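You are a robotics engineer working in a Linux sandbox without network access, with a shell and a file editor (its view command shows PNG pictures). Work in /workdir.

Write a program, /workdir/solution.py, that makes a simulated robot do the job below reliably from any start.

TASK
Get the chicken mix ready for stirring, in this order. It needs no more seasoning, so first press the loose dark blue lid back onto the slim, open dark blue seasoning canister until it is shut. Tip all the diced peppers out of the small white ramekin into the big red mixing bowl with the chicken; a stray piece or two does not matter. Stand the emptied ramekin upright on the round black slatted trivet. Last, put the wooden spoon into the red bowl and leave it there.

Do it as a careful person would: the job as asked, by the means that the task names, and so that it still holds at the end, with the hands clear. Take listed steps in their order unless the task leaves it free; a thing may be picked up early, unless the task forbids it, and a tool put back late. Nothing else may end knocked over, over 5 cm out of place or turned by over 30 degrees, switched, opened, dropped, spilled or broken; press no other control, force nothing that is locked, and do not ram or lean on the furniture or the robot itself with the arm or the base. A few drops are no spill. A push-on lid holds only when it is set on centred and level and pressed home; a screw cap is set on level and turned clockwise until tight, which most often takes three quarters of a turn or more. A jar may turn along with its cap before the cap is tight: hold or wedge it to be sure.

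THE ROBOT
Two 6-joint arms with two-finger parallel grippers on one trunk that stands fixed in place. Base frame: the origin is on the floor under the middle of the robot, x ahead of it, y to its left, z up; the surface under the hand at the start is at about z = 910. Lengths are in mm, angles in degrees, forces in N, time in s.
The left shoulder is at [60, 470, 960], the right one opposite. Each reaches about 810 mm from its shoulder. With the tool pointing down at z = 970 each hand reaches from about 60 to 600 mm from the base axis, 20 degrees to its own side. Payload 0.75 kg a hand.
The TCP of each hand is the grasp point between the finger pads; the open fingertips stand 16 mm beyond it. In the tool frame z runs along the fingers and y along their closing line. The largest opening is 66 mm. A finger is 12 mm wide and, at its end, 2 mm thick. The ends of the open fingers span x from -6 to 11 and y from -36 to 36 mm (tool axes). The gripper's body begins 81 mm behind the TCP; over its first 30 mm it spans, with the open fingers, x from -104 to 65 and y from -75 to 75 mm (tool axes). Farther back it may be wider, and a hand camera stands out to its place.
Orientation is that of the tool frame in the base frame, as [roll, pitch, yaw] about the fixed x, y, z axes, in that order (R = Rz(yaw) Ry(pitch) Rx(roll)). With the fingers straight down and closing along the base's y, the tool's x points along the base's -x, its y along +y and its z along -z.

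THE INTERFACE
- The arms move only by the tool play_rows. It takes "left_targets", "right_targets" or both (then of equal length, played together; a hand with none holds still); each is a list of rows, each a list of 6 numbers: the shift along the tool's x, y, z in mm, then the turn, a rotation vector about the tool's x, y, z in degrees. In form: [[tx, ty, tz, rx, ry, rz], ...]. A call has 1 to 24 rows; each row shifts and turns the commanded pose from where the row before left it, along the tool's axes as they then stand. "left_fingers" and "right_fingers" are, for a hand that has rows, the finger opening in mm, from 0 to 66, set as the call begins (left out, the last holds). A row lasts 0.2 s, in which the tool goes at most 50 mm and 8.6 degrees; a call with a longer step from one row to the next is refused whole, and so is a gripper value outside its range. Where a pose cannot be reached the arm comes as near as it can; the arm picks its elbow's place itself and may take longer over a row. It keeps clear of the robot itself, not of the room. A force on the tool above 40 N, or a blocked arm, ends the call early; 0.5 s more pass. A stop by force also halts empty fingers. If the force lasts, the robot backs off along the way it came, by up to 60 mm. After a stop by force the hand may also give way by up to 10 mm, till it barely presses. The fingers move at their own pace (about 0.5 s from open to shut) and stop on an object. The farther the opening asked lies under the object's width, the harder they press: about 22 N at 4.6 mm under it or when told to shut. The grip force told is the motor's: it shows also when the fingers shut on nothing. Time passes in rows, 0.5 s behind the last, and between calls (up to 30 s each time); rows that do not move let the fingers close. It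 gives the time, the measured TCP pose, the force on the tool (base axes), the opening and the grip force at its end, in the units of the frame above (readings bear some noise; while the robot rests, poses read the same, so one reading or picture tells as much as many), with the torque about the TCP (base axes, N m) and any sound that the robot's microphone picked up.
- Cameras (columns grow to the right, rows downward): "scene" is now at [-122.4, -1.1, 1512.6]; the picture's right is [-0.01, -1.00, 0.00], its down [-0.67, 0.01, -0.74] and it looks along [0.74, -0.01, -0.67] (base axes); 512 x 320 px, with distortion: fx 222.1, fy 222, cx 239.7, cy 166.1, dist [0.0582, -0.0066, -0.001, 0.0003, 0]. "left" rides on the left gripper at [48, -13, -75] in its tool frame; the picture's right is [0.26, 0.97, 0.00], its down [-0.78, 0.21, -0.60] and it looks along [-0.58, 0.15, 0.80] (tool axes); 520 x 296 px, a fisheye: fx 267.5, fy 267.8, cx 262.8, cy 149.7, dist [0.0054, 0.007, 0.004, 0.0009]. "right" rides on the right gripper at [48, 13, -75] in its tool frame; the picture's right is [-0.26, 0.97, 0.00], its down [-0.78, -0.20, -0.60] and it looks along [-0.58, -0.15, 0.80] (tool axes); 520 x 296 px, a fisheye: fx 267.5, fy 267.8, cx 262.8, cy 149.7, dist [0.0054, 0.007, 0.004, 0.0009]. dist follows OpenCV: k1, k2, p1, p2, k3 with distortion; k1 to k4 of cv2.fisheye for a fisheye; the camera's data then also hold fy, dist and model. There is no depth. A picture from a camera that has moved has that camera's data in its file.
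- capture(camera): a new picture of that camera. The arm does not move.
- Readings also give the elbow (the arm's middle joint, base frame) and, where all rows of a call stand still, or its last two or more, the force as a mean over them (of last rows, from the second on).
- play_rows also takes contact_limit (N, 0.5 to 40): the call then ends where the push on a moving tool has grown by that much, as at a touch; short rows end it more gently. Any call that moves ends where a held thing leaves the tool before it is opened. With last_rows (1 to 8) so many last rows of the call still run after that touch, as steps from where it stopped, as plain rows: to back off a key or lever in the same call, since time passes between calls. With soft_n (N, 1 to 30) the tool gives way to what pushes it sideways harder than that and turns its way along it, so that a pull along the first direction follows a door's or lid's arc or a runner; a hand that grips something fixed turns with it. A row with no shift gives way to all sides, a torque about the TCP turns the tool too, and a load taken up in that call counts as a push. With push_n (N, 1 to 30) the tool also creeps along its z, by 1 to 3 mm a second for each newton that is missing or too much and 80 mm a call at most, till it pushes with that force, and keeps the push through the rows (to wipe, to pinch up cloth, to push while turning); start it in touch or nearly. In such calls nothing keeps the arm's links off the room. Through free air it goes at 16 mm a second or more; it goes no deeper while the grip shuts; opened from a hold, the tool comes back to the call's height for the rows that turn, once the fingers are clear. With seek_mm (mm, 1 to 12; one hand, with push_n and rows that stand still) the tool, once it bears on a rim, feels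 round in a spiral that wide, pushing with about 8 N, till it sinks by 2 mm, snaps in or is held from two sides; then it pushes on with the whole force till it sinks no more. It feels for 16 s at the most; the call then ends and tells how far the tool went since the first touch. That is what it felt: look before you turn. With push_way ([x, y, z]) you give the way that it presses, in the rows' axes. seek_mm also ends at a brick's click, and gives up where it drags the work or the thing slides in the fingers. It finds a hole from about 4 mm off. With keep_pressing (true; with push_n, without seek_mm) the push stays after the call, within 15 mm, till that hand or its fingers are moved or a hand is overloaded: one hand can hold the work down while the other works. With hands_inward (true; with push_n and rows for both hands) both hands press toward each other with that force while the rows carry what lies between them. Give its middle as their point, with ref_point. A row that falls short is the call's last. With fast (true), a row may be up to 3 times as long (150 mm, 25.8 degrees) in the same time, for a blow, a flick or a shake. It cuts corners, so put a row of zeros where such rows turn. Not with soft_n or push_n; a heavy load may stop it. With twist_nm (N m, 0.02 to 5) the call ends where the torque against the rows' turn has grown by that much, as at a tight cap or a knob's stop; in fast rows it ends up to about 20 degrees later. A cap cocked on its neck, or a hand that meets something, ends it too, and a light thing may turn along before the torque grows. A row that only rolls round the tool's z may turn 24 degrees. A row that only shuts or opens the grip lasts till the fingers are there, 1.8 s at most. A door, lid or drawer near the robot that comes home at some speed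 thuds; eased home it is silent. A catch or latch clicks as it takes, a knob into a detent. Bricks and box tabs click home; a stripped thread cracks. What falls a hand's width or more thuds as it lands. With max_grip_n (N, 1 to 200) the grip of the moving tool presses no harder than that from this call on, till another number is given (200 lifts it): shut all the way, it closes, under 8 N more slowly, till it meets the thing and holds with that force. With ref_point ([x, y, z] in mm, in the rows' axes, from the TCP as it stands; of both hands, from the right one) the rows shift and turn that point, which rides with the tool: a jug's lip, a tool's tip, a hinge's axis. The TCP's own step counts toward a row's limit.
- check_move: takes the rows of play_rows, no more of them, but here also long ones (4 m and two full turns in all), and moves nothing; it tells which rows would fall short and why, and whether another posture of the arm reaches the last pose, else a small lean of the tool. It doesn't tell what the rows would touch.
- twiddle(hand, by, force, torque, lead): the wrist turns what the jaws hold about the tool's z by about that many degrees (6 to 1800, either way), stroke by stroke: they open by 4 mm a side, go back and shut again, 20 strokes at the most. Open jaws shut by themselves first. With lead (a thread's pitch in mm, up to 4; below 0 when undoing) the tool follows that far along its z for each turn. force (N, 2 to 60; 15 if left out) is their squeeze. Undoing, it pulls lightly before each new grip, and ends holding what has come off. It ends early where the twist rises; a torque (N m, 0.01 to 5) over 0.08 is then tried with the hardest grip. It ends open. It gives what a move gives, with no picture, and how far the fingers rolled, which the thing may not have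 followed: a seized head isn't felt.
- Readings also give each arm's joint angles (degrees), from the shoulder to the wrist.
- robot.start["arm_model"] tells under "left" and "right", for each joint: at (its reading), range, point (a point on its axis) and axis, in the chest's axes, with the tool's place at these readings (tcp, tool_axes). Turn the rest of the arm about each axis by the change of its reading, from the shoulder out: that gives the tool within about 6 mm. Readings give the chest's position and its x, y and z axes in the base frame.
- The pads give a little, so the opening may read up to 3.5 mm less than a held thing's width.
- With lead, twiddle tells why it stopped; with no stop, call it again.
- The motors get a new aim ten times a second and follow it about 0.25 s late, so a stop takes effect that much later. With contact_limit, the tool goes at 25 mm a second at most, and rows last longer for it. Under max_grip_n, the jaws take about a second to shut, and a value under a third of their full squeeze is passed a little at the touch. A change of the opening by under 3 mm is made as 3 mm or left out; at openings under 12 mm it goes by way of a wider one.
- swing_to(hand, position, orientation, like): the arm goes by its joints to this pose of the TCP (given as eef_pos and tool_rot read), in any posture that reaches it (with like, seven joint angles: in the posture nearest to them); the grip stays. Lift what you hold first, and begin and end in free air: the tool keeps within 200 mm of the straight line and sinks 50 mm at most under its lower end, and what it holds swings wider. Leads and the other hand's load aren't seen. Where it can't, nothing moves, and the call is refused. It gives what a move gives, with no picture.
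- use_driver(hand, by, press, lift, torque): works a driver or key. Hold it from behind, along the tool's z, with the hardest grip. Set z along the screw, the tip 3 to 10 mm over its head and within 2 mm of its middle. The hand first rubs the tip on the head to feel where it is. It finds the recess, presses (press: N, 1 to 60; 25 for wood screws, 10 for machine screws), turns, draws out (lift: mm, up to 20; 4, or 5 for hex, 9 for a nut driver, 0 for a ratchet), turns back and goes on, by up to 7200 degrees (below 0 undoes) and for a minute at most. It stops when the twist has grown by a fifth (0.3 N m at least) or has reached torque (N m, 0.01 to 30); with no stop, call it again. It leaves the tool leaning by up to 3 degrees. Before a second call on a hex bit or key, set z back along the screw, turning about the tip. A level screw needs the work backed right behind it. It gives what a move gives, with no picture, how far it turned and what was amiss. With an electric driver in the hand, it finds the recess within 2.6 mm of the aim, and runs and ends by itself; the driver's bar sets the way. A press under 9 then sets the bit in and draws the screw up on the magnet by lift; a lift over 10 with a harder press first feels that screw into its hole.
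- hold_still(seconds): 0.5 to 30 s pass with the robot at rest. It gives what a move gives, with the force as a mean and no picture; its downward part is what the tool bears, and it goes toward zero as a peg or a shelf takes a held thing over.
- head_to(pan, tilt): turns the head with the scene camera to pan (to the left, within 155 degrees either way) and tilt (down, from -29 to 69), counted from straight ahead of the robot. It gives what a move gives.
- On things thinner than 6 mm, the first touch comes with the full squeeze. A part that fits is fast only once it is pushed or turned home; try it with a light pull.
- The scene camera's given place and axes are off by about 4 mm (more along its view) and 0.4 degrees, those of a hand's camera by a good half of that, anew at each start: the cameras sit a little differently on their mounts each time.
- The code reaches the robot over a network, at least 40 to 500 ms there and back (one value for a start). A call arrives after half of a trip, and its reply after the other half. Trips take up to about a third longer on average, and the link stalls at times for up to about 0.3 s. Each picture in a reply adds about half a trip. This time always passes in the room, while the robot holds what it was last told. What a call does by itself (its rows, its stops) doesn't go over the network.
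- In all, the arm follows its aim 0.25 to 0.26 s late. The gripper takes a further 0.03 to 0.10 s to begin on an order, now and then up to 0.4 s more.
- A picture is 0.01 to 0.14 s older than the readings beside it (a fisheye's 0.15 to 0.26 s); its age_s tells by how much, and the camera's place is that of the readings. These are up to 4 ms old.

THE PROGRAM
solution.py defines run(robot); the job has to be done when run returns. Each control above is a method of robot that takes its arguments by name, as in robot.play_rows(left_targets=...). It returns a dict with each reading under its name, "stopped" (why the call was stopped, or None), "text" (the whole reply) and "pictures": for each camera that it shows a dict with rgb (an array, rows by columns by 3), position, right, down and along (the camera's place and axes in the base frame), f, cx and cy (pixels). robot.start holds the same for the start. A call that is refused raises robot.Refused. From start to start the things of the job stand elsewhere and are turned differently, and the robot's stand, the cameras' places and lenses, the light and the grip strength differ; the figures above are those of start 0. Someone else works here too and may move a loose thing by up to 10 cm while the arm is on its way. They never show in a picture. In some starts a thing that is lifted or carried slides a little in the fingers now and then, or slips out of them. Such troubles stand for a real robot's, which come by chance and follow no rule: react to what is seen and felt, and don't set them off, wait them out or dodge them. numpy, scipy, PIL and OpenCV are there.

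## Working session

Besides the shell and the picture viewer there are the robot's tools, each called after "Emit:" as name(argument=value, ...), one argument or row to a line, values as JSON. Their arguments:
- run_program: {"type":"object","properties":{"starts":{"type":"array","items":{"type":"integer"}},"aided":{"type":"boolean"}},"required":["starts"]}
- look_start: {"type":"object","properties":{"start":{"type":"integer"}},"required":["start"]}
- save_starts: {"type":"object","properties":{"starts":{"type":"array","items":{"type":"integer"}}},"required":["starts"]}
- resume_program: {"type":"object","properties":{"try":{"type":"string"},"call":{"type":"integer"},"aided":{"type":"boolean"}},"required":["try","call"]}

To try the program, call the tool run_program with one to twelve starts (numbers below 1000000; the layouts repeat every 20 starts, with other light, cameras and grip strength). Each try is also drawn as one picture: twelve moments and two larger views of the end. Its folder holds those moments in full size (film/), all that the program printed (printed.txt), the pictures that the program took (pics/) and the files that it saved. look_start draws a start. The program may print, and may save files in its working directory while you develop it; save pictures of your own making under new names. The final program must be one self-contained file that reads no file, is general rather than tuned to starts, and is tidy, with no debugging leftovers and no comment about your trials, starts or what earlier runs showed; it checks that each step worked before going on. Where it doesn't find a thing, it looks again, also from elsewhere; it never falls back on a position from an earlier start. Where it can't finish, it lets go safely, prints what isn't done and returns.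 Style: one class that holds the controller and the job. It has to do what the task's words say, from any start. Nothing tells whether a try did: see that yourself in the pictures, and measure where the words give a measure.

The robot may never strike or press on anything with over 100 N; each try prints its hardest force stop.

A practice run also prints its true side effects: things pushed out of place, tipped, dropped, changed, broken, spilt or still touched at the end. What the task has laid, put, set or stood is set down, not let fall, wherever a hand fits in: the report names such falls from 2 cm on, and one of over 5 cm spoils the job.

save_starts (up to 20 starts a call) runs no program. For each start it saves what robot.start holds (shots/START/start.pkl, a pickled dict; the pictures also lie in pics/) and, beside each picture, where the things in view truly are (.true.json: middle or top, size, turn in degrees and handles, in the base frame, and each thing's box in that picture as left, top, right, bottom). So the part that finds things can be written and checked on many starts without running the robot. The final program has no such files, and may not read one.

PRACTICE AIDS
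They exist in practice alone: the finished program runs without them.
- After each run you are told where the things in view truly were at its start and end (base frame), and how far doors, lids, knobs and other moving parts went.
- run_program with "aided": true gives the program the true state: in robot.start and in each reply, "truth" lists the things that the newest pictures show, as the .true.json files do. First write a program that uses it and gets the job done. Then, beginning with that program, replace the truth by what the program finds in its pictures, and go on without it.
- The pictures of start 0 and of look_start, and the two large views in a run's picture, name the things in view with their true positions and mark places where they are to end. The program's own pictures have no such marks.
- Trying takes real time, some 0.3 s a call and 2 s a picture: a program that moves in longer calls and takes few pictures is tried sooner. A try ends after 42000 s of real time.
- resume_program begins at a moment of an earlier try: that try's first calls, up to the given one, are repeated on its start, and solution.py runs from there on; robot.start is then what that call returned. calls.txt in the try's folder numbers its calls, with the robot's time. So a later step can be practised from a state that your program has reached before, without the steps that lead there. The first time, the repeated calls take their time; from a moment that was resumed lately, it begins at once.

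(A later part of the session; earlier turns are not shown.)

```bash
cd /workdir; cat dev/p2_see.py
```

```text
    # ---------------------------------------------------------------- pictures

    @staticmethod
    def axes_of(picture):
        return Rotation.from_matrix(np.array([picture[k] for k in ("right", "down", "along")]).T).as_matrix()

    @staticmethod
    def view_of(picture, pos, rot):
        """The picture with the worktop's grey made white, and its camera; 'free' marks what may be used."""
        rgb = picture["rgb"].astype(np.float32)
        light = rgb.mean(2)
        grey = np.ptp(rgb, axis=2) <= np.maximum(0.3 * light, 8)
        low, high = np.percentile(light[grey], [60, 92])
        white = np.median(rgb[grey & (light >= low) & (light <= high)], axis=0) + 1e-3
        return SimpleNamespace(
            rgb=rgb / white, pos=pos, rot=rot, focus=np.array([picture["f"], picture["fy"]]),
            centre=np.array([picture["cx"], picture["cy"]]), dist=picture["dist"],
            on_hand=picture["model"] == "fisheye", free=np.ones(light.shape, np.float32), shades={})

    def camera_pose(self, hand):
        (pos, rot), (offset, axes) = self.pose(hand), self.arm[hand].camera
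        return pos + rot @ offset, rot @ axes

    def look(self, camera):
        picture = self.call("capture", camera=camera)["pictures"][camera]
        if camera == "scene":
            return self.view_of(picture, np.array(picture["position"]), self.axes_of(picture))
        view, (pos, rot) = self.view_of(picture, *self.camera_pose(camera)), self.pose(camera)
        blade = [(9, -1, 17.5), (-2.5, -1, 17.5), (9, 3.5, 17.5), (-28, 5.5, -54), (20, 23, -36), (22, 3, -36), (-15, 26, -60)]
        knuckle = [(20, 4, -32), (20, 30, -32), (30, 5, -44), (30, 30, -44), (30, 5, -60), (30, 32, -60), (-28, 5.5, -60), (-20, 40, -70)]
        for side, corners in product((-1, 1), (blade, knuckle)):
            corners = (corners + self.now[camera + "_width"] / 2 * Y) * (1, side, 1)
            self.hide(view, pos + corners @ rot.T)
        return view

    def hide(self, view, corners):
        """Leaves out the part of a view that a convex body covers."""
        points = np.concatenate([(corners[:, None] * t + corners * (1 - t)).reshape(-1, 3) for t in (0.25, 0.5)])
        hull = cv2.convexHull(self.project(view, points).round().astype(np.int32))
        cv2.fillConvexPoly(view.free, hull, 0.0)
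        cv2.polylines(view.free, [hull], True, 0.0, 4)

    @staticmethod
    def project(view, points):
        x, y, z = np.moveaxis((points - view.pos) @ view.rot, -1, 0)
        if view.on_hand:
            r = np.hypot(x, y) + 1e-9
            angle = np.arctan2(r, z)
            gain = angle * np.polyval([*view.dist[::-1], 1.0], np.minimum(angle, 1.3) ** 2) / r
            x, y = x * gain, y * gain
        else:
            k1, k2, p1, p2, k3 = view.dist
            x, y = np.array([x, y]) / np.maximum(z, 1e-6)
            r2 = np.minimum(x * x + y * y, 3.0)
            gain = np.polyval([k3, k2, k1, 1.0], r2) + np.clip(2 * p1 * y + 2 * p2 * x, -0.1, 0.1)
            x, y = x * gain + p2 * r2, y * gain + p1 * r2
        return np.stack([x, y], -1) * view.focus + view.centre

    @staticmethod
    def sample(image, pixels, outside="nearest"):
        return map_coordinates(image, [pixels[..., 1], pixels[..., 0]], order=1, mode=outside)

    @staticmethod
    def shade(view, name):
        """How much each pixel is of a colour, from 0 to 1; 'darkness' and 'warmth' are for finding edges."""
        if not view.shades:
            r, g, b = np.moveaxis(cv2.GaussianBlur(view.rgb, (0, 0), 0.6), 2, 0)
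            light = (r + g + b) / 3
            view.shades = {"darkness": -light, "warmth": r + g - 2 * b}
            r, g, b = np.array([r, g, b]) / (light + 0.04)
            view.shades.update(
                red=ramp(r - g, 0.3, 0.7) * ramp(g - b, 0.3, 0.1),
                blue=ramp(b - r, 0.08, 0.22) * ramp(light, 0.95, 0.7),
                wood=ramp(r - b, 0.15, 0.36) * ramp(r - g, 0.0, 0.09) * ramp(g - b, 0.04, 0.14),
                green=ramp(g - np.maximum(r, b), 0.03, 0.2) * ramp(g - b, 0.2, 0.4),
                greenish=ramp(g - b, 0.2, 0.5),
                pepper=ramp(np.maximum(r, g) - b, 0.2, 0.5),
                pale=ramp(light, 0.6, 0.85) * ramp(np.ptp([r, g, b], axis=0), 0.2, 0.1),
                dark=ramp(light, 0.72, 0.5) * ramp(np.ptp([r, g, b], axis=0), 0.4, 0.25))
        return view.shades[name]

    def likeness(self, view, looks, places, yaws):
        """How well each of the places, turned by its yaw from the way to the camera, has the colours of a thing."""
        score = 1.0
        yaws = np.radians(heading_of((view.pos - places).T) + yaws)[:, None]
        cos, sin = np.cos(yaws), np.sin(yaws)
        for words, points in looks:
            x, y, z = points.T
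            pixels = self.project(view, places[:, None] + np.stack([cos * x - sin * y, sin * x + cos * y, z + 0 * cos], -1))
            seen = self.sample(view.free, pixels, "constant")
            shade = self.sample(self.shade(view, words.split()[-1]), pixels)
            hidden = np.maximum(0.4 * len(points) - seen.sum(1), 0.0)
            share = (shade * seen).sum(1) / (seen.sum(1) + hidden)
            if words.startswith("not"):
                share = 1 - share
            elif words.startswith("some"):
                share = np.minimum(0.2 + 3 * share + hidden / (0.4 * len(points)), 1.0)
            score = score * share
        return score

    def spot(self, view, name, near, reach):
        """The place within reach of 'near' that looks most like the thing, or None."""
        least, looks = LOOKS[name]
        steps = np.arange(-reach, reach + 1, 7.0)
        places = near + np.array([*product(steps, steps, (0,))])
        pixels = self.project(view, places + looks[0][1][0, 2] * Z)
        places = places[(np.abs(pixels - view.centre) < 1.2 * view.centre).all(1) & (places[:, 0] > 150)]
        if not len(places):
            return None
        places = places[np.argsort(-self.likeness(view, looks[:2], places, 0.0))[:200]]
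        turns = np.arange(0, 360, 3.0) if name == "spoon" else np.zeros(1)
        places, yaws = np.repeat(places, len(turns), 0), np.tile(turns, len(places))
        # A hand's camera is not quite where it is read, so for it the distance is searched as well.
        five = range(-2, 3)
        around = np.array([*product(five, five, five if view.on_hand else (0,), five if name == "spoon" else (0,))])
        for step in (3.0, 1.5, 0.75):
            best = self.likeness(view, looks, places, yaws).argmax()
            places = places[best] + step * (around[:, :3] * (1, 1, 0) + around[:, 2:3] * 0.015 * (places[best] - view.pos))
            yaws = yaws[best] + 0.4 * step * around[:, 3]
        scores = self.likeness(view, looks, places, yaws)
        top = scores >= 0.98 * scores.max()
        pos = places[top].mean(0)
        found = SimpleNamespace(pos=pos, rot=turn(Z, heading_of(view.pos - pos) + yaws[top].mean()), score=scores.max())
        return found if found.score > least * (0.6 if view.on_hand else 1.0) else None

    def fit(self, view, outline, pos, rot, spread, reaches=(10, 5, 3, 2)):
        """Shifts and turns an outline onto the edges in a view.

        outline(eye) gives (shade, points, tangents) for each edge, across which that shade falls off.
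        'spread' tells how far the pose may be off; 'reaches' are the pixels searched in each round."""
        x, spread = np.zeros(6), np.array(spread, float)

        def place(x, points):
            return self.project(view, pos + x[:3] + points @ (turn(x[3:]) @ rot).T)

        for reach in reaches:
            steps = np.arange(-reach - 1, reach + 1.01, 0.25)
            parts = []
            for shade, points, tangents in outline((turn(x[3:]) @ rot).T @ (view.pos - pos - x[:3])):
                at = place(x, points)
                out = unit(place(x, points + 0.3 * tangents) - at) @ [[0, 1], [-1, 0]]
                lines = at[:, None] + out[:, None] * steps[:, None]
                fall = -4 * gaussian_filter1d(self.sample(self.shade(view, shade), lines), 2.0, order=1, mode="nearest")
                fall *= self.sample(view.free, lines, "constant") > 0.9
                best = (fall * np.exp(-0.5 * (steps / reach) ** 2)).argmax(1)
                for _ in range(3):
                    best = np.clip(best, 1, len(steps) - 2)
                    before, peak, after = (fall[np.arange(len(best)), best + k] for k in (-1, 0, 1))
                    shift = steps[best] + 0.25 * np.clip((after - before) / (2 * (2 * peak - before - after) + 1e-9), -1, 1)
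                    best = best + (after > peak) - (before > peak)
                seen = self.sample(view.free, at, "constant") > 0.9
                strong = seen & (peak > 0.015) & (before > 0) & (after > 0)
                parts.append((points, at + out * shift[:, None], out, strong * np.minimum(peak / 0.05, 1.0), seen))
            points, edges, normals, weights, seen = (np.concatenate(part) for part in zip(*parts))
            scale = 0.2 * reach
            for _ in range(6):
                at = place(x, points)
                miss = ((edges - at) * normals).sum(1)
                slopes = np.stack([((place(x + 0.01 * d, points) - at) * normals).sum(1) / 0.01 for d in np.eye(6)], 1)
                trust = weights / (1 + (miss / scale) ** 2) ** 2 / (1.5 * scale) ** 2
                x += np.linalg.solve(slopes.T @ (slopes * trust[:, None]) + np.diag(spread ** -2),
                                     slopes.T @ (trust * miss) - x / spread ** 2)
        hits = (np.abs(miss) < 0.8) & (weights > 0)
        return SimpleNamespace(pos=pos + x[:3], rot=turn(x[3:]) @ rot, match=hits.sum() / max(seen.sum(), 0.3 * len(seen)))

    @staticmethod
    def arc(shade, radius, height, degrees):
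        return shade, circle(radius, height, degrees), circle(1.0, 0.0, degrees + 90)

    @staticmethod
    def line(shade, a, b, count, trim):
        return shade, a + np.outer(np.linspace(trim, 1 - trim, count), b - a), np.tile(unit(b - a), (count, 1))

    def outline(self, name, eye):
        """The edges that a thing shows to an eye, about the middle of its rim (of the spoon: of its head)."""
        around = np.arange(-180, 180, 3.0)
        if name == "spoon":
            side = unit(np.cross(eye, X))
            neck, end = -50 * X, -248 * X
            oval = np.array([41.0, 24.5, 1.0])
            head = around[np.abs(around) < 160]
            return [("warmth", circle(1, 6, head) * oval, unit(circle(1, 0, head + 90) * oval)),
                    self.line("warmth", neck + 5.3 * side, end + 6.4 * side, 50, 0.01),
                    self.line("warmth", end - 6.4 * side, neck - 5.3 * side, 50, 0.01)]
        if name == "ramekin":
            return [self.arc("darkness", 44.2, 0.0, around)]
        radius = SIZE[name][0]
        facing = np.degrees(np.arccos(min(radius / np.hypot(eye[0], eye[1]), 1.0)))
        near = heading_of(eye) + around[np.abs(around) < facing - 10]
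        far = heading_of(eye) + around[np.abs(around) >= facing]
        if name == "canister":
            return [self.arc("warmth", radius, -4.3, near[::2]), self.arc("warmth", radius - 0.2, 0.0, far),
                    self.arc("darkness", radius - 1.8, -0.5, around)]
        # The lid's upper edge is rounded, and a held lid is seen nearly edge on.
        _, points, tangents = self.arc("darkness", radius - 1.5, -1.5, far if eye[2] > 0 else near)
        tangents = tangents if eye[2] > 0 else -tangents
        left, right = circle(radius, 0.0, heading_of(eye) + np.array([-facing, facing]))
        sides = [self.line("darkness", right - 7 * Z, right - Z, 5, 0.2), self.line("darkness", left - Z, left - 7 * Z, 5, 0.2)]
        return [("darkness", points + 1.5 * unit(np.cross(points - eye, tangents)), tangents),
                self.arc("darkness", radius, -7.0, near)] + sides * int(facing > 50)

    def find_camera(self, hand, picture):
        """Where a hand's camera really sits on the tool, from the fingers in its picture."""
        pos, rot = self.reading(hand)
        view = self.view_of(picture, rot.T @ (picture["position"] - pos), rot.T @ self.axes_of(picture))
        finger = [(14.72, 15.56, -15), (8.18, 2.52, 16.74), (8.18, 0, 16.74), (-1.38, -0.06, 16.59), (-18.08, 4.5, -30)]
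        edges = []
        for side in (-1, 1):
            corners = (finger + self.now[hand + "_width"] / 2 * Y) * (1, side, 1)
            for a, b, count, trim in ((0, 1, 16, 0.1), (2, 3, 8, 0.2), (3, 4, 16, 0.08)):
                edges.append(self.line("darkness", *corners[[a, b][::side]], count, trim))
        tool = self.fit(view, lambda eye: edges, np.zeros(3), np.eye(3), [2.5, 2.5, 3, 0.2, 0.2, 0.2], (16, 10, 5, 3, 2))
        return tool.rot.T @ (view.pos - tool.pos), tool.rot.T @ view.rot
```

```bash
cd /workdir; sed -n 1,330p dev/p3_job.py
```

```text
    # ---------------------------------------------------------------- finding things

    def survey(self, *names):
        """Finds things with the head's camera, turning the head and clearing the hands away if need be."""
        missing = list(names)
        for head in (None, (0, 45), (-30, 50), (30, 50), (0, 62), (0, 40)):
            if head:
                for hand in self.arm:
                    if not self.arm[hand].load:
                        self.park(hand)
                self.call("head_to", pan=head[0], tilt=head[1])
            view = self.look("scene")
            for name in tuple(missing):
                found = self.spot(view, name, self.at[name] * (1, 1, 0) + WORKTOP * Z, 150) if name in self.at else None
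                found = found or self.spot(view, name, np.array([300.0, 0.0, WORKTOP]), 700)
                if found:
                    self.note(name, found)
                    self.surveyed[name] = found.pos
                    missing.remove(name)
            if not missing:
                return view
        raise RuntimeError("can't see the " + " or the ".join(missing))

    def has_moved(self, name):
        """Whether the head's camera, looking past the arm, shows a big thing away from its last place."""
        found = self.spot(self.look("scene"), name, self.at[name], 130)
        if found and np.linalg.norm(found.pos - self.at[name]) > 22:
            self.note(name, found)
            return True
        return False

    def note(self, name, found):
        self.at[name], self.axes[name] = found.pos, found.rot

    def best_fit(self, view, name, starts, spread):
        """The fit of a thing's outline that matches best, from these poses."""
        best = None
        for start, reaches in product(starts, ((10, 5, 3, 2), (20, 12, 6, 3, 2))):
            found = self.fit(view, lambda eye: self.outline(name, eye), *start, spread, reaches)
            best = found if not best or found.match > best.match else best
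            if best.match > 0.9:
                break
        return best

    def sight(self, hand, name, search=0.0, view=None):
        """Measures a thing with a hand's camera, searching that far about its last place; gives how far it was off.

        The things stand level on the worktop, so what the picture says to the contrary goes to correct the arm."""
        view = view or self.look(hand)
        rim = (10.0 if name == "spoon" else SIZE[name][1]) * Z
        starts = [(self.at[name] + rim, self.axes["spoon"] if name == "spoon" else np.eye(3))]
        seen = search and self.spot(view, name, self.at[name], search)
        if seen:
            starts += [(view.pos + far * (seen.pos + rim - view.pos), seen.rot) for far in (1.0, 1.15, 0.87)]
        shift, tilt = (10.0, 3.0) if search else (2.5, 1.0)
        found = self.best_fit(view, name, starts, [shift, shift, shift, tilt, tilt, 5.0 if name == "spoon" else 0.01])
        if found.match < 0.6:
            raise RuntimeError("the %s can't be made out" % name)
        pos, rot = self.pose(hand)
        point, axes = rot.T @ (found.pos - pos), rot.T @ found.rot
        if search and name != "spoon" and name in self.surveyed:
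            self.calibrate(hand, point, axes[:, 2], self.surveyed[name] + rim, (12.0, 12.0, 2.5, 1.0, 1.0))
            pos, rot = self.pose(hand)
            view.pos, view.rot = self.camera_pose(hand)
        found.pos, found.rot = pos + rot @ point - rim, rot @ axes
        off = np.linalg.norm(found.pos - self.at[name])
        self.note(name, found)
        return off

    # ---------------------------------------------------------------- holding things

    def hand_for(self, name):
        return "left" if self.at[name][1] > 0 else "right"

    def take_up(self, hand, name, opening, play, rim, axes=np.eye(3)):
        """Notes how a thing sits in the hand that has just shut on it, how it may swing there, and the opening that frees it."""
        pos, rot = self.pose(hand)
        self.surveyed.pop(name, None)
        self.arm[hand].load = SimpleNamespace(name=name, opening=opening, play=play, taken_at=(pos, rot), pos=rot.T @ (rim - pos), rot=rot.T @ axes)
        if not self.holds(hand):
            raise RuntimeError("the fingers have missed the %s" % name)

    def holds(self, hand):
        """Whether the fingers still have the thing; a grip that has gone slack is shut again first."""
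        if self.now[hand + "_finger_force"] < 3.0:
            self.grip(hand, 0)
        return self.now[hand + "_width"] > 1.0 and self.now[hand + "_finger_force"] > 3.0

    def check_load(self, hand, spread=3.0):
        """Looks how the held thing sits in the fingers now."""
        load = self.arm[hand].load
        if not self.holds(hand):
            raise RuntimeError("the %s has slipped out" % load.name)
        view = self.look(hand)
        pos, rot = self.pose(hand)
        swings = [rot @ turn(load.play, times) for times in (0, 1, -1, 2, -2)]
        starts = [(pos + rot @ TIP + swing @ (load.pos - TIP), swing @ load.rot) for swing in swings]
        found = self.best_fit(view, load.name, starts, [spread] * 5 + [spread if load.name == "spoon" else 0.01])
        if found.match > 0.5:
            load.pos, load.rot = rot.T @ (found.pos - pos), rot.T @ found.rot
        return view

    def let_go(self, hand):
        """Opens the fingers and draws them away from the thing."""
        load, self.arm[hand].load = self.arm[hand].load, None
        self.grip(hand, load.opening)
        if self.now[hand + "_finger_force"] > 2.0:
            # The gripper leaves out very small changes, so the opening is asked for again from farther in.
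            self.grip(hand, self.now[hand + "_width"] - 3.5)
            self.grip(hand, load.opening)
        pos, rot = self.pose(hand)
        away = -unit(rot[:, 2] * (1, 1, 0)) if load.name == "lid" else Z
        self.move(hand, (pos + 38 * away, rot), step=7)

    def put_back(self, hand):
        """Sets what the hand still holds down where it came from."""
        load = self.arm[hand].load
        if self.holds(hand):
            pos, rot = load.taken_at
            if np.linalg.norm((self.pose(hand)[0] - pos)[:2]) > 15:
                self.rise(hand, 1090.0, step=15)
                self.move(hand, self.above(hand, pos, rot, 1090.0), step=20)
            self.move(hand, (pos + 12 * Z, rot), step=15)
            self.move(hand, (pos + Z, rot), step=3)
        self.let_go(hand)

    # ---------------------------------------------------------------- the lid
    # The lid is wider than the jaws open, so it is slid part way over the worktop's edge and taken by its faces.

    @staticmethod
    def raking(centre, heading, lean, ahead, up):
        """The pose that has the fingertips so far beyond and above a point, to pull it against the heading."""
        rot = leaning(heading, lean)
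        return centre + ahead * flat(heading) + up * Z - rot @ HEEL, rot

    @staticmethod
    def edgewise(hand, tips, heading, pitch):
        """The pose with the fingers nearly level, one above the other, and the camera on the upper side."""
        rot = leaning(heading, 90.0 - pitch, 90.0 if hand == "right" else -90.0)
        return tips - rot @ TIP, rot

    def put_lid_on(self):
        for _ in range(6):
            self.clear_hands()
            self.survey("canister", "bowl")
            hand, inside = self.hand_for("canister"), self.lid_inside()
            inward = abs(self.arm[hand].shoulder[1] - self.at["lid"][1])
            if inside < 22 and 210 < inward < 400:
                self.take_lid(hand)
                return self.set_lid(hand)
            self.pull_lid(hand, inside, 17 if inside < 60 and 210 < inward < 400 else 38)
        raise RuntimeError("the lid won't come to the worktop's edge")

    def lid_inside(self):
        """How far the lid's middle lies behind the worktop's front edge, the last steep rise in brightness before it."""
        view = self.survey("lid")
        lid = self.at["lid"] = self.best_fit(view, "lid", [(self.at["lid"] + 7 * Z, np.eye(3))], [3, 3] + [0.01] * 4).pos - 7 * Z
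        steps, sides = np.arange(170.0 - lid[0], 25.0), np.r_[-120:-44:5, 45:121:5]
        light = -self.sample(self.shade(view, "darkness"), self.project(view, lid + steps[:, None, None] * X + sides[:, None] * Y))
        rise = gaussian_filter1d(np.median(np.log(light + 0.02), axis=1), 2.0, order=1)
        steep = np.flatnonzero(rise > 0.02)
        if not len(steep):
            raise RuntimeError("can't see the worktop's edge")
        steep = steep[steep > steep[-1] - 12]
        inside = -steps[steep[rise[steep].argmax()]]
        self.edge = lid[0] - inside
        return inside

    def pull_lid(self, hand, inside, wanted):
        """Pulls the lid with the open fingers until it is as far inside the edge as wanted, where the hand can get at it."""
        lid, shoulder, options = self.at["lid"], self.arm[hand].shoulder[1], []
        for inward, offset, lean in product((*range(240, 381, 35), abs(shoulder - lid[1])), range(-24, 25, 12), (0, 12, 24, 36)):
            shift = np.array([wanted - inside, shoulder - np.sign(shoulder) * np.clip(inward, 220, 390) - lid[1], 0.0])
            heading = heading_of(-shift) + offset
            poses = [self.raking(lid + part * shift, heading, lean, 32, 0) for part in np.linspace(0, 1, 8)]
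            cost = 0.05 * np.linalg.norm(shift) + 0.3 * abs(offset) + 0.1 * lean + 20 * (inward < 235)
            options.append((cost, (shift, heading, lean), [self.raking(lid, heading, lean, -10 - lean, 60), *poses]))
        (shift, heading, lean), q = self.choose(hand, options)

        def at(part, ahead, up):
            return self.raking(self.at["lid"] + part * shift, heading, lean, ahead, up)

        self.travel(hand, *at(0, -10 - lean, 60), q, fingers=44)
        if self.sight(hand, "lid", 130) < 22:
            self.move(hand, at(0, 38, 25), at(0, 38, 10))
            self.move(hand, at(0, 38, 0), step=4)
            self.move(hand, at(0, 29, -1), at(1, 29, -1), step=4 + 0.04 * np.linalg.norm(shift))
            self.move(hand, at(1, 35, 3), at(1, 35, 25), step=10)
            self.at["lid"] = self.at["lid"] + shift

    def take_lid(self, hand):
        side = -np.sign(self.arm[hand].shoulder[1])

        def at(back, up, aside):
            return self.edgewise(hand, self.at["lid"] + turn(Z, -12 * side) @ (-back, aside * side, 3.5 + up), -12 * side, 14.0)

        _, q = self.choose(hand, [(0, None, [at(75, 35, 0), at(20, 0, 0)])])
        self.travel(hand, *at(75, 35, 0), q, fingers=66)
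        view = self.look(hand)
        self.sight(hand, "lid", 80, view)
        upside_down = self.lid_shows_skirt(view)
        if self.at["lid"][0] > self.edge + 34:
            raise RuntimeError("the lid has been moved")
        self.settle(hand, *at(56, 18, 8), 1.5, 1, fingers=36)
        self.sight(hand, "lid", 30)
        self.settle(hand, *at(44, 0, 7), 1.2, 2, fingers=24)
        self.sight(hand, "lid")
        self.settle(hand, *at(24, 0, 7), 1.0, 2, step=6)
        self.grip(hand, 0)
        pos, rot = self.pose(hand)
        tilt, tips = turn(rot[:, 0], 16.0 * side), pos + rot @ TIP
        centre = tilt @ ((self.at["lid"] - tips) * (1, 1, 0) + self.now[hand + "_width"] / 2 * Z)
        if upside_down:
            centre, tilt = centre - 7 * tilt[:, 2], tilt @ turn(X, 180)
        self.take_up(hand, "lid", 46, 4 * X, tips + centre, tilt)
        half, level = (turn(rot[:, 0], -degrees * side) @ rot for degrees in (8, 16))
        self.move(hand, (pos + 12 * Z, rot), (pos + 25 * (X + Z), half), (pos + 45 * (X + Z), level), step=10)
        self.check_load(hand)

    def lid_shows_skirt(self, view):
        """Whether the lid lies upside down: the inside of its far skirt then makes a band much darker than its middle."""
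        top, axes = self.at["lid"] + 7 * Z, self.axes["lid"]
        far = heading_of((top - view.pos) @ axes) + np.arange(-50.0, 51.0, 4.0)
        band, middle = (-np.median(self.sample(self.shade(view, "darkness"), self.project(view, top + points @ axes.T)))
                        for points in (circle(33, -2.5, far), circle(14, 0, far)))
        log(' band', band / middle)
        return band < 0.5 * middle

    def set_lid(self, hand):
        """Lays the lid on the canister's rim, short of the middle so that the lower finger stays outside the wall."""
        load, (pos, start) = self.arm[hand].load, self.pose(hand)
        upside_down = (start @ load.rot)[2, 2] < 0

        def at(back, up):
            rot = self.edgewise(hand, 0.0, heading, 5.0)[1] @ turn(Z, 180.0 * upside_down)
            rot = turn(np.degrees(np.cross(rot @ load.rot[:, 2], Z))) @ rot
            short = 35.0 + back - flat(heading) @ rot @ (load.pos - TIP)
            return self.at["canister"] + (110 + up) * Z - short * flat(heading) - rot @ load.pos, rot

        def sight_canister(search):
            view = self.check_load(hand)
            pos, rot = self.pose(hand)
            self.hide(view, pos + (load.pos + np.vstack([rings(0, 35), rings(-7, 35)]) @ load.rot.T) @ rot.T)
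            return self.sight(hand, "canister", search, view)

        high, options = (pos + 10 * X) * (1, 1, 0) + (WORKTOP + 150) * Z, []
        for heading, roll in product(range(-40, 41, 10), (90, -90) if upside_down else (0,)):
            way = [(high, start), (high, start @ turn(Z, roll)), at(20, 65)]
            options.append((0.2 * abs(heading), (heading, way), [*way, at(0, 7), at(30, 7)]))
        (heading, way), _ = self.choose(hand, options, self.joints(hand))
        self.move(hand, *way)
        if sight_canister(130) > 12:
            self.move(hand, at(20, 65))
            sight_canister(40)
        self.settle(hand, *at(0, 40 if upside_down else 32), 1.5, 1)
        sight_canister(0)
        self.settle(hand, *at(0, 7), 1.0, 2, step=5)
        self.check_load(hand)
        self.let_go(hand)
        self.look_down_on_lid(hand)
        self.nudge_lid(hand, heading, (12, 18, 21))

    def lid_is_on(self):
        """Whether the head's camera shows the canister with the lid on it rather than open."""
        self.clear_hands()
        if "canister" not in self.at:
            return False
        place = self.at["lidded canister"] = self.at["canister"] * (1, 1, 0) + WORKTOP * Z
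        if self.spot(self.look("scene"), "canister", place, 130):
            return False
        self.survey("lidded canister")
        self.at["canister"] = self.at["lidded canister"]
        return True

    def look_down_on_lid(self, hand):
        """Measures the lid on the canister from straight above, where its outline stands clear of the canister's wall."""
        def over(heading):
            rot = leaning(heading, -22.0)
            return self.at["lid"] + 160 * Z - rot @ self.arm[hand].camera[0], rot

        self.at["lid"] = self.at["canister"] * (1, 1, 0) + (WORKTOP + 106.5) * Z
        bearing = self.bearing(hand, self.at["lid"])
        heading, q = self.choose(hand, [(0.1 * abs(turned - 225), bearing + turned, [over(bearing + turned)]) for turned in range(0, 360, 15)])
        self.travel(hand, *over(heading), q, fingers=66)
        for _ in range(2):
            view, last = self.look(hand), self.at["lid"]
            seen = self.spot(view, "lid", last, 130)
            if not seen:
                raise RuntimeError("the lid is not on the canister")
            ray = seen.pos + 7 * Z - view.pos
            top = view.pos + ray * (last[2] + 7 - view.pos[2]) / ray[2]
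            top = self.best_fit(view, "lid", [(top, np.eye(3))], [3, 3, 0.3, 3, 3, 0.01]).pos
            self.at["lid"] = np.array([top[0], top[1], last[2]])
            self.at["canister"] = self.at["lid"] - 106.5 * Z
            if np.linalg.norm(self.at["lid"] - last) < 25:
                break
            self.move(hand, over(heading))

    def high_side(self, hand):
        """The heading of the side on which the lid rides high and bares the canister's brass rim, or None if none shows."""
        def beside(heading):
            rot = leaning(heading, 35.0)
            return self.at["lid"] + 22 * Z - 52 * flat(heading) - rot @ TIP, rot

        sides, bared = [], []
        for wanted in (40, -40):
            heading, q = self.choose(hand, [(abs(heading - wanted), heading, [beside(heading)]) for heading in range(-60, 61, 10)])
            self.travel(hand, *beside(heading), q)
            view = self.look(hand)
            facing = heading_of(view.pos - self.at["lid"]) + np.arange(-50.0, 51.0, 5.0)
            pixels = self.project(view, self.at["lid"] + circle(32.6, 0, facing) + np.arange(-9, 11, 0.25)[:, None, None] * Z)
            seen = self.sample(view.free, pixels, "constant").min(0) > 0.9
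            sides.extend(facing[seen])
            bared.extend(0.25 * (self.sample(self.shade(view, "wood"), pixels) > 0.5).sum(0)[seen])
            self.show('side'); log('  bared', int(facing[seen][0]), ''.join('%x' % min(15, b * 2) if 0 else '%x' % int(min(15, b * 2)) for b in bared[-seen.sum():]))
        if np.sum(bared) < 6:
            return None
        headings = np.arange(0.0, 360.0, 5.0)
        expected = np.clip(0.5 + 6 * np.cos(np.radians(headings[:, None] - sides)), 0, 5)
        return headings[((np.minimum(bared, 5) - expected) ** 2).sum(1).argmin()]

    def nudge_lid(self, hand, heading, strokes):
        """Pushes the lid on with the edge of the shut fingers, letting it settle after each stroke, until its skirt meets the wall."""
        def at(ahead, up):
            corner, flare = (HEEL, 12.0) if roll else (TOE, 20.0)
            rot, overhang = leaning(heading, lean, roll), 13 * np.tan(np.radians(max(flare - lean, 0)))
            return self.at["lid"] + up * Z + (ahead - 34 - overhang) * flat(heading) - rot @ corner, rot

        options = []
        for lean, roll in product(range(-15, 26, 10), (0, 180)):
```

```bash
cd /workdir; sed -n '331,$p' dev/p3_job.py; cat dev/p9_run.py
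```

```text
            options.append((0.4 * abs(lean - (15 if roll else 25)), (lean, roll), [at(-14, 35), at(-14, -9), at(strokes[-1], -6)]))
        (lean, roll), q = self.choose(hand, options)
        self.travel(hand, *at(-14, 35), q, fingers=0)
        back = -14
        for stroke in strokes:
            self.settle(hand, *at(back, -8), 1.2, 1, step=10)
            self.move(hand, at(stroke, -6), step=2)
            back = stroke - 16
        self.move(hand, at(back, -7), step=4)
        self.at["canister"] = self.at["canister"] + (strokes[-1] - 4) * flat(heading)

    def press_lid(self, hand):
        def at(up):
            rot = leaning(self.bearing(hand, self.at["lid"]), 15.0)
            return self.at["lid"] + (7 + up) * Z - rot @ TIP, rot

        _, q = self.choose(hand, [(0, None, [at(30), at(0)])])
        self.travel(hand, *at(30), q, fingers=0)
        self.settle(hand, *at(10), 1.2, 2)
        self.move(hand, at(0), step=3)
        for force in (9, 15, 20, 24, 28, 32):
            if self.snapped or np.linalg.norm(self.now[hand + "_ft_force"]) > 35:
                break
            self.press(hand, *at(0), *np.linspace(force - 5, force, 5))
        self.move(hand, at(22), step=5)

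    def shut_canister(self):
        if not self.snapped and not self.lid_is_on():
            self.put_lid_on()
        hand = self.hand_for("canister")
        for _ in range(6):
            if self.snapped:
                return
            self.look_down_on_lid(hand)
            heading = self.high_side(hand)
            if heading is None:
                self.press_lid(hand)
                if self.snapped:
                    return
                self.look_down_on_lid(hand)
            self.nudge_lid(hand, heading or 0.0, (6, 10))
        raise RuntimeError("the lid has not snapped home")

    # ---------------------------------------------------------------- the ramekin
    # It is pinched by its wall, with the hand's camera looking into it, and is tipped by rolling the hand over.

    @staticmethod
    def pinch(foot, heading, side, up=0.0):
        """The pose that pinches the wall of a ramekin standing at 'foot', which then is on that side (left: 1) of the fingers."""
        rot = leaning(heading, 45.0, 180.0)
        return foot + turn(Z, heading) @ (9.0, -46.0 * side, 58.0 - 19.0 + up) - rot @ TIP, rot

    def pouring(self, hand, start, side, rim, axes):
        """The ways to tip a ramekin, whose rim and axes are given in the tool's, over the bowl, from the pose 'start'."""
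        bowl, shape = self.at["bowl"], rim + np.vstack([rings(0, 49), rings(-58, 45)]) @ axes.T
        bearing = self.bearing(hand, bowl)
        for short, offset in product((0, 20, 40), range(-90, 91, 15)):
            poses = []
            for part in np.linspace(0, 1, 7):
                rot = leaning(bearing + offset, 45 + 52 * part ** 1.5, 180 * (1 - side * part))
                height = WORKTOP + 112 - min((BODY @ rot.T)[:, 2].min() - 21, (shape @ rot.T)[:, 2].min() - 30 * (1 - 2 * part))
                poses.append(((bowl - short * flat(bearing) - rot @ rim) * (1, 1, 0) + height * Z, rot))
            yield 0.5 * short + 0.1 * abs(offset), poses, [self.above(hand, *start, poses[0][0][2]), *poses]

    def standing(self, hand, start, rim, axes):
        """The ways to stand a held ramekin on the trivet, from the pose 'start'."""
        level = turn(np.degrees(np.cross(start[1] @ axes[:, 2], Z))) @ start[1]
        for yaw in range(-120, 121, 15):
            rot = turn(Z, yaw) @ level
            pos = self.at["trivet"] + (18 + 58) * Z - rot @ rim
            outward = abs((pos - TOOL_LENGTH * rot[:, 2])[1]) - abs(self.arm[hand].shoulder[1])
            yield 0.1 * abs(yaw) + 0.3 * max(outward, 0), (pos, rot), [(pos * (1, 1, 0) + start[0][2] * Z, rot), (pos, rot)]

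    def take_ramekin(self):
        hand = self.hand_for("ramekin")
        foot, options = self.at["ramekin"], []
        for offset, side in product(range(-100, 101, 10), (1, -1)):
            heading = self.bearing(hand, foot) + offset
            options.append((0.1 * abs(offset), (heading, side), [self.pinch(foot, heading, side, up) for up in (70, 0)]))
        for (heading, side), q in self.ways(hand, options):
            pos, rot = self.pinch(foot, heading, side)
            held = rot.T @ (foot + 58 * Z - pos), rot.T
            if any(self.ways(hand, self.pouring(hand, (pos, rot), side, *held), q)):
                break
        else:
            raise RuntimeError("no grip on the ramekin would let it be tipped")
        self.travel(hand, *self.pinch(foot, heading, side, 70), q, fingers=18)
        self.sight(hand, "ramekin", 130)
        self.settle(hand, *self.pinch(self.at["ramekin"], heading, side, 33), 1.5, 1)
        self.sight(hand, "ramekin", 40)
        self.settle(hand, *self.pinch(self.at["ramekin"], heading, side, 25), 1.0, 2)
        self.move(hand, self.pinch(self.at["ramekin"], heading, side), step=5)
        self.grip(hand, 0)
        self.take_up(hand, "ramekin", 18, 10 * Y, self.at["ramekin"] + 58 * Z)
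        self.side = side
        self.move(hand, self.pinch(self.at["ramekin"], heading, side, 20), step=5)
        self.check_load(hand, 5.0)

    def peppers_left(self, hand):
        """The share of the ramekin's inside that is still green or yellow; red may be the bowl, mirrored in the glaze."""
        view, load = self.check_load(hand), self.arm[hand].load
        pos, rot = self.pose(hand)
        inside = np.vstack([circle(radius, 0.0, np.arange(0, 360, 100 / radius)) for radius in np.arange(1, 43, 1.7)])
        pixels = self.project(view, pos + (load.pos + inside @ load.rot.T) @ rot.T)
        seen = self.sample(view.free, pixels, "constant") > 0.9
        return (self.sample(self.shade(view, "greenish"), pixels)[seen] > 0.6).mean()

    def tip_peppers(self):
        self.clear_hands()
        self.survey("ramekin", "bowl", "trivet")
        self.take_ramekin()
        hand = self.hand_for("ramekin")
        load = self.arm[hand].load
        self.rise(hand, 1100.0, step=15)
        self.survey("bowl")
        for _ in range(3):
            poses, _ = self.choose(hand, self.pouring(hand, self.pose(hand), self.side, load.pos, load.rot), self.joints(hand))
            self.move(hand, self.above(hand, *self.pose(hand), poses[0][0][2]), poses[0], step=20, swing=4)
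            if not self.has_moved("bowl"):
                break
        self.check_load(hand)
        self.move(hand, *poses[1:], step=12, swing=3.5)
        for _ in range(4):
            if self.peppers_left(hand) < 0.02:
                break
            self.move(hand, *[poses[-2], poses[-1]] * 2, swing=7)
        left = self.peppers_left(hand)
        self.move(hand, *poses[-2::-1], step=20)
        if left > 0.05:
            raise RuntimeError("peppers are still in the ramekin")

    def stand_ramekin(self):
        hand = self.hand_for("ramekin")
        if not self.arm[hand].load:
            self.take_ramekin()
            self.rise(hand, 1100.0, step=15)
        load = self.arm[hand].load
        self.check_load(hand)
        self.survey("trivet")
        for _ in range(3):
            (pos, rot), _ = self.choose(hand, self.standing(hand, self.pose(hand), load.pos, load.rot), self.joints(hand))
            self.move(hand, self.above(hand, pos, rot, self.pose(hand)[0][2]), step=25)
            if not self.has_moved("trivet"):
                break
        self.move(hand, (pos + 25 * Z, rot), step=20)
        self.check_load(hand)
        rot = turn(np.degrees(np.cross(rot @ load.rot[:, 2], Z))) @ rot
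        self.lower(hand, self.at["trivet"] + (18 + 58) * Z - rot @ load.pos, rot, 12.0)
        self.at["ramekin"] = self.pose(hand)[0] + rot @ load.pos - 58 * Z
        self.let_go(hand)
        if self.sight(hand, "ramekin") > 20:
            raise RuntimeError("the ramekin doesn't stand where it was set")

    # ---------------------------------------------------------------- the spoon

    def spoon_grip(self, along, flip, lean, roll, up=0.0):
        """The pose that holds the handle so far from the head, leaning along the handle and rolled about it."""
        axes = turn(Z, heading_of(self.axes["spoon"][:, 0]))
        rot = axes @ turn(X, roll) @ leaning(0.0, lean, flip)
        return self.at["spoon"] + axes @ (-along, 0, 10) + (9.0 - TIP[2]) * rot[:, 2] - TIP[0] * rot[:, 0] + up * Z, rot

    def laying(self, hand, start, head, axes):
        """The ways to lay a held spoon with its head on the food and its handle on the bowl's rim."""
        for yaw, roll, aside in product(range(0, 360, 15), range(-30, 31, 15), (0, 30, -30, 55, -55)):
            spoon = turn(Z, yaw) @ turn(Y, 20.0) @ turn(X, roll)
            rest = self.at["bowl"] + turn(Z, yaw) @ (-np.sqrt(133 ** 2 - aside ** 2), aside, 112 + 6)
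            rot = spoon @ axes.T
            pos = rest + 160 * spoon[:, 0] - rot @ head
            cost = 1.2 * abs(roll) + 0.4 * abs(aside) + 0.03 * np.linalg.norm(turn_between(start[1], rot))
            yield cost, (pos, rot), [self.above(hand, *start, 1080.0), self.above(hand, pos, rot, 1080.0), (pos, rot)]

    def take_spoon(self, hand):
        options = [(0.2 * (grip[0] - 88) + 0.2 * abs(grip[2]) + 0.8 * abs(grip[3]), grip, [self.spoon_grip(*grip, up) for up in (60, 0)])
                   for grip in product((88, 125), (0, 180), range(-30, 46, 15), range(-24, 25, 8))]
        for grip, q in self.ways(hand, options):
            pos, rot = self.spoon_grip(*grip)
            if any(self.ways(hand, self.laying(hand, (pos, rot), rot.T @ (self.at["spoon"] + 10 * Z - pos), rot.T @ self.axes["spoon"]), q)):
                break
        else:
            raise RuntimeError("no grip on the spoon would get it to the bowl")
        self.travel(hand, *self.above(hand, *self.spoon_grip(*grip), 1030.0), q, fingers=28)
        self.sight(hand, "spoon", 130)
        self.settle(hand, *self.spoon_grip(*grip, 30), 1.5, 1)
        self.sight(hand, "spoon", 30)
        self.lower(hand, *self.spoon_grip(*grip, 3), 5.0)
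        self.grip(hand, 0)
        self.take_up(hand, "spoon", 28, 5 * Y, self.at["spoon"] + 10 * Z, self.axes["spoon"])
        self.move(hand, self.spoon_grip(*grip, 30), step=6)
        self.check_load(hand)

    def lay_spoon(self):
        self.clear_hands()
        self.survey("spoon", "bowl")
        hand = self.hand_for("spoon")
        self.take_spoon(hand)
        load = self.arm[hand].load
        self.rise(hand, 1080.0, step=20)
        self.check_load(hand)
        self.has_moved("bowl")
        for _ in range(3):
            (pos, rot), _ = self.choose(hand, self.laying(hand, self.pose(hand), load.pos, load.rot), self.joints(hand))
            self.move(hand, self.above(hand, pos, rot, 1090.0), step=25)
            if not self.has_moved("bowl"):
                break
        self.check_load(hand)
        self.lower(hand, pos, rot, 14.0)
        self.let_go(hand)

    # ---------------------------------------------------------------- the job

    def clear_hands(self):
        """Sets down whatever is still held and takes both hands back to where they started."""
        for hand, arm in self.arm.items():
            for _ in range(3):
                try:
                    if arm.load:
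                        self.put_back(hand)
                    self.park(hand)
                    break
                except RuntimeError as trouble:
                    print("while clearing the %s hand: %s" % (hand, trouble))

    def attempt(self, words, step):
        """Tries a step up to four times, and tells whether it worked."""
        for _ in range(4):
            try:
                step()
                return True
            except RuntimeError as trouble:
                print("could not %s: %s" % (words, trouble))
                self.clear_hands()
        return False

    def run(self):
        steps = [("shut the canister", self.shut_canister), ("tip the peppers into the bowl", self.tip_peppers),
                 ("stand the ramekin on the trivet", self.stand_ramekin), ("put the spoon into the bowl", self.lay_spoon)]
        while steps and self.attempt(*steps[0]):
            steps.pop(0)
        self.clear_hands()
        print("not done: " + "; ".join(words for words, _ in steps) if steps else "done")
def run(robot):
    Cook(robot).run()
```

```bash
cd /workdir/dev; cat dbg.py; cat e10.py; cat e7.py; cat off.py; cat last.sh; cat ed.py; ls ../runs/052_start0
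```

```text
import pickle, builtins, os, traceback
np.set_printoptions(precision=1, suppress=True, linewidth=220)
_print = builtins.print
def log(*a):
    with open('log.txt', 'a') as f: _print(*a, file=f)
def print(*a): _print(*a); log('PRINT', *a)
def rv(R): return Rotation.from_matrix(R).as_rotvec(degrees=True)
TN = {'lidded canister': 'seasoning canister', 'lid': 'canister lid', 'canister': 'seasoning canister', 'ramekin': 'ramekin', 'bowl': 'mixing bowl', 'trivet': 'trivet', 'spoon': 'wooden spoon'}
class Dbg(Cook):
    n = 0; calls = 0; long = 90; quiet = True
    def __init__(s, robot):
        s.truth = {}; s.views = []; s.fits = []; s.tnote(robot.start)
        super().__init__(robot); s.fits = []
    def tnote(s, r):
        for t in r.get('truth') or []:
            if isinstance(t, dict) and 'name' in t: s.truth[t['name']] = t
    def T(s, n):
        t = s.truth.get(TN[n])
        if not t: return np.full(3, np.nan)
        c = np.array(t['centre'], float)
        if n == 'lid' and c[2] > 1000: return c - 3.5 * Z
        if n == 'spoon': return c + 108.5 * flat(t['yaw']) - 12 * Z
        return c - SIZE[n.split()[-1]][1] / 2 * Z
    def tt(s, n):
        t = s.truth.get(TN[n]); return '%s %s tilt %s yaw %s' % (n, t['centre'], t['tilt'], t['yaw']) if t else ''
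    def call(s, name, **a):
        r = super().call(name, **a); s.tnote(r); s.calls += 1
        if r['stopped']: log('   STOP', s.calls, name, r['stopped'][:s.long])
        extra = [l for l in r['text'].split('\n') if not l.startswith(('t:', 'left', 'right', 'chest', 'head ', 'taken', 'truth', 'stop'))]
        if extra: log('   TEXT', s.calls, extra)
        return r
    def view_of(s, picture, pos, rot):
        v = Cook.view_of(picture, pos, rot); v.raw = picture['rgb']; return v
    def look(s, c):
        v = super().look(c); s.views.append((c, v, {k: x for k, x in s.now.items() if k not in ('pictures', 'text', 'truth')}, {h: (a.offsets, a.load and dict(vars(a.load))) for h, a in s.arm.items()}, dict(s.truth), dict(s.at))); s.fits = []; return v
    def fit(s, view, outline, *a, **k):
        f = super().fit(view, outline, *a, **k)
        pts = np.vstack([p for _, p, _ in outline(f.rot.T @ (view.pos - f.pos))])
        s.fits.append((f.match, s.project(view, f.pos + pts @ f.rot.T), f.pos.copy(), f.rot)); return f
    def spot(s, view, name, near, reach):
        f = super().spot(view, name, near, reach); s.score = f.score if f else 0; s.last = f.pos if f else np.full(3, np.nan); return f
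    def show(s, tag):
        v = s.views[-1][1]; im = cv2.resize(v.raw[:, :, ::-1], None, fx=2, fy=2, interpolation=cv2.INTER_CUBIC)
        if s.fits:
            for a in max(s.fits, key=lambda f: f[0])[1]:
                if np.abs(a).max() < 2000: cv2.circle(im, tuple(int(round(k * 2 + .5)) for k in a), 1, (0, 255, 0), -1)
        cv2.imwrite('d%02d_%s.jpg' % (len(s.views) - 1, tag), im)
    def st(s, h, tag=''):
        p, R = s.pose(h)
        log('%-12s c%d t=%.0f' % (tag, s.calls, s.now['t']), 'pos', p, 'lead', s.arm[h].aim[0] - p, 'F', np.array(s.now[h + '_ft_force']), 'w', s.now[h + '_width'], 'g', s.now[h + '_finger_force'], 'q', s.joints(h).round().astype(int))
    def survey(s, *names):
        v = super().survey(*names); log('survey c%d' % s.calls, *['%s %s %s' % (n, s.at[n][:2], (s.at[n] - s.T(n))[:2]) for n in names]); return v
    def sight(s, hand, name, search=0., view=None, *a, **k):
        s.score = 0; s.fits = []
        try:
            off = super().sight(hand, name, search, view, *a, **k); return off
        finally:
            s.show(name.split()[0]); log(' sight v%d' % (len(s.views) - 1), name, s.at[name], 'err', s.at[name] - s.T(name), 'off', s.arm[hand].offsets, 'score %.2f' % s.score, 'match', '%.2f/%d' % (max([0] + [f[0] for f in s.fits]), len(s.fits)))
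    def check_load(s, hand, *a, **k):
        l = s.arm[hand].load
        try: return super().check_load(hand, *a, **k)
        finally:
            s.show('held'); p, R = s.pose(hand)
            log(' load v%d' % (len(s.views) - 1), l.name, l.pos, 'tilt', (R @ l.rot)[:2, 2] * 57.3, 'at', p + R @ l.pos, 'w', s.now[hand + '_width'], 'g', s.now[hand + '_finger_force'], 'match', '%.2f/%d' % (max([0] + [f[0] for f in s.fits]), len(s.fits)), '| true', s.tt(l.name), s.tt('canister') if l.name == 'lid' else '')
    def choose(s, hand, *a, **k):
        c, q = super().choose(hand, *a, **k); log(' choose', c if np.isscalar(c) else '', q.round()); return c, q
    def lower(s, hand, pos, rot, *a):
        c = s.calls; super().lower(hand, pos, rot, *a); log(' lower', s.calls - c, 'calls, end', s.pose(hand)[0] - pos)
    def peppers_left(s, hand):
        x = super().peppers_left(hand); log(' peppers %.3f' % x); return x
    def has_moved(s, n):
        a = s.at[n]; r = super().has_moved(n); log(' moved', n, r, s.last - a, 'score %.2f' % s.score); return r
    def lid_inside(s):
        i = super().lid_inside(); log(' inside %.1f true %.1f' % (i, s.T('lid')[0] - (s.T('bowl')[0] - 180)), s.at['lid'], 'score %.2f' % s.score, 'match %.2f' % s.fits[-1][0]); return i
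    def travel(s, hand, *a, **k):
        super().travel(hand, *a, **k); s.st(hand, ' travel')
    def settle(s, hand, pos, rot, *a, **k):
        c = s.calls; s.first = None; super().settle(hand, pos, rot, *a, **k); s.quiet or log('   settle', s.calls - c, 'first', s.first - pos, 'end', s.pose(hand)[0] - pos)
    def move(s, hand, *p, **k):
        r = super().move(hand, *p, **k); s.first = s.pose(hand)[0]
        if np.linalg.norm(s.first - p[-1][0]) > 4 and not r: log('   move miss', s.first - p[-1][0])
        return r
    def grip(s, hand, o):
        super().grip(hand, o); s.st(hand, ' grip %.0f' % o)
    def press(s, hand, pos, rot, *f):
        super().press(hand, pos, rot, *f); s.st(hand, ' press %d' % f[-1])
    def mark(s, hand, tag):
        s.look(hand); s.show(tag); l, c = (s.truth[TN[n]] for n in ('lid', 'canister'))
        log(' mark v%d' % (len(s.views) - 1), tag, 'lid-can', np.array(l['centre']) - c['centre'], 'tilt', l['tilt'], 'can', c['centre'], c['tilt'])
    def lid_shows_skirt(s, v):
        r = super().lid_shows_skirt(v); log(' upside down', r); return r
    def lidstate(s):
        l, c = (s.truth[TN[n]] for n in ('lid', 'canister')); d = np.array(l['centre']) - c['centre']
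        return 'lid-can %d,%d,%d t%d high %.0f can %d,%d' % (*d, l['tilt'], heading_of(-d) % 360, *c['centre'][:2])
    def look_down_on_lid(s, hand):
        try: super().look_down_on_lid(hand)
        finally: s.show('down'); log('LID down v%d c%d' % (len(s.views) - 1, s.calls), 'err', (s.at['lid'] - s.T('lid'))[:2], 'match %.2f' % max([0] + [f[0] for f in s.fits]), 'score %.2f' % s.score, s.lidstate())
    def high_side(s, hand):
        h = super().high_side(hand); log('LID high', h); return h
    def save(s):
        for c, v, *_ in s.views: v.rgb = None; v.shades = {}; v.free = v.free.astype(np.uint8)
        pickle.dump((s.robot.start, s.views), open('views.pkl', 'wb'))
def run(robot):
    j = EXP(robot)
    try: j.run()
    except Exception: log(traceback.format_exc()[-700:])
    log('END t=%.0f calls %d' % (j.now['t'], j.calls), *[j.tt(n) for n in list(TN)[1:]]); j.save()
EXP = Dbg
class Resumed:
    """mix-in: carries on from a moment of an earlier try"""
    def __init__(s, robot):
        import types
        start, views = pickle.load(open('/workdir/runs/%s/views.pkl' % s.origin, 'rb'))
        s.real = robot
        super().__init__(types.SimpleNamespace(start=start))
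        s.robot = types.SimpleNamespace(start=start, Refused=robot.Refused, **{n: getattr(robot, n) for n in ('play_rows', 'capture', 'swing_to', 'head_to', 'hold_still')})
        s.now.update(robot.start)
        for h, a in s.arm.items(): a.aim = s.reading(h)
class E(Dbg):
    def attempt(s, words, step):
        log('STEP', words, 'c%d' % s.calls); return super().attempt(words, step)
    def clear_hands(s):
        super().clear_hands()
    def lay_spoon(s):
        super().lay_spoon(); s.look('right'); s.show('laid'); s.clear_hands(); s.look('scene'); s.show('end')
EXP = E
class E(Resumed, Dbg):
    origin = '044_start0'
    def run(s):
        s.put_lid_on()
    def take_lid(s, hand):
        super().take_lid(hand); pos, rot = s.pose(hand)
        s.move(hand, (pos + 12 * Z, rot), (pos + 40 * X + 22 * Z, rot), step=10); s.check_load(hand); raise RuntimeError('end')
EXP = E
# offline helpers: load a run's views with the current code
import pickle, sys, types, numpy as np
src = ''.join(open('/workdir/dev/' + f).read() for f in ('p0_head.py', 'p1_arm.py', 'p2_see.py', 'p3_job.py'))
exec(src)
np.set_printoptions(precision=1, suppress=True, linewidth=220)
def rv(R): return Rotation.from_matrix(R).as_rotvec(degrees=True)
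def load(run):
    start, views = pickle.load(open('/workdir/runs/%s/views.pkl' % run, 'rb'))
    c = Cook(types.SimpleNamespace(start=start))
    out = []
    for cam, v, now, arms, truth, at in views:
        pic = dict(rgb=v.raw, f=v.focus[0], fy=v.focus[1], cx=v.centre[0], cy=v.centre[1], dist=v.dist, model='fisheye' if v.on_hand else 'x')
        w = Cook.view_of(pic, v.pos, v.rot); w.free = v.free.astype(np.float32); w.raw = v.raw
        out.append(types.SimpleNamespace(cam=cam, view=w, now=now, arms=arms, truth=truth, at=at))
    return c, out
def enter(c, s):
    c.now.update(s.now); c.at = dict(s.at)
    for h, (sk, l) in s.arms.items():
        c.arm[h].offsets = sk; c.arm[h].load = l and types.SimpleNamespace(**l)
#!/bin/sh
# last.sh [pattern] : logs of the newest run_program call
cd /workdir; n=$(ls -dt runs/* | head -1 | sed 's/_start.*//')
for r in $(ls -d ${n}_start* | sort -V); do echo "== $r"; grep -E "${1:-.}" $r/log.txt | cut -c1-${2:-230}; done
import re
class F:
    def __init__(s,f): s.f=f; s.s=open(f).read()
    def rep(s,a,b):
        assert a in s.s,(s.f,a)
        s.s=s.s.replace(a,b); return s
    def cut(s,a,b,new):
        i=s.s.index(a); j=s.s.index(b,i+1); s.s=s.s[:i]+new+s.s[j:]; return s
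    def save(s): open(s.f,'w').write(s.s)
calls.txt
d02_lid.jpg
d05_lid.jpg
d08_lid.jpg
d09_lid.jpg
d10_lid.jpg
d11_held.jpg
d12_canister.jpg
d12_held.jpg
d13_canister.jpg
d13_held.jpg
d14_held.jpg
d15_down.jpg
d16_down.jpg
d17_side.jpg
d18_side.jpg
d20_ramekin.jpg
d21_ramekin.jpg
d22_held.jpg
d25_held.jpg
d26_held.jpg
d27_held.jpg
d28_held.jpg
d31_held.jpg
d32_ramekin.jpg
d34_spoon.jpg
d35_spoon.jpg
d36_held.jpg
d37_held.jpg
d40_held.jpg
d42_spoon.jpg
d43_spoon.jpg
d45_spoon.jpg
d46_spoon.jpg
d47_held.jpg
d48_held.jpg
d51_held.jpg
d52_laid.jpg
d53_end.jpg
film
film.png
log.txt
pics
printed.txt
solution.py
views.pkl
```

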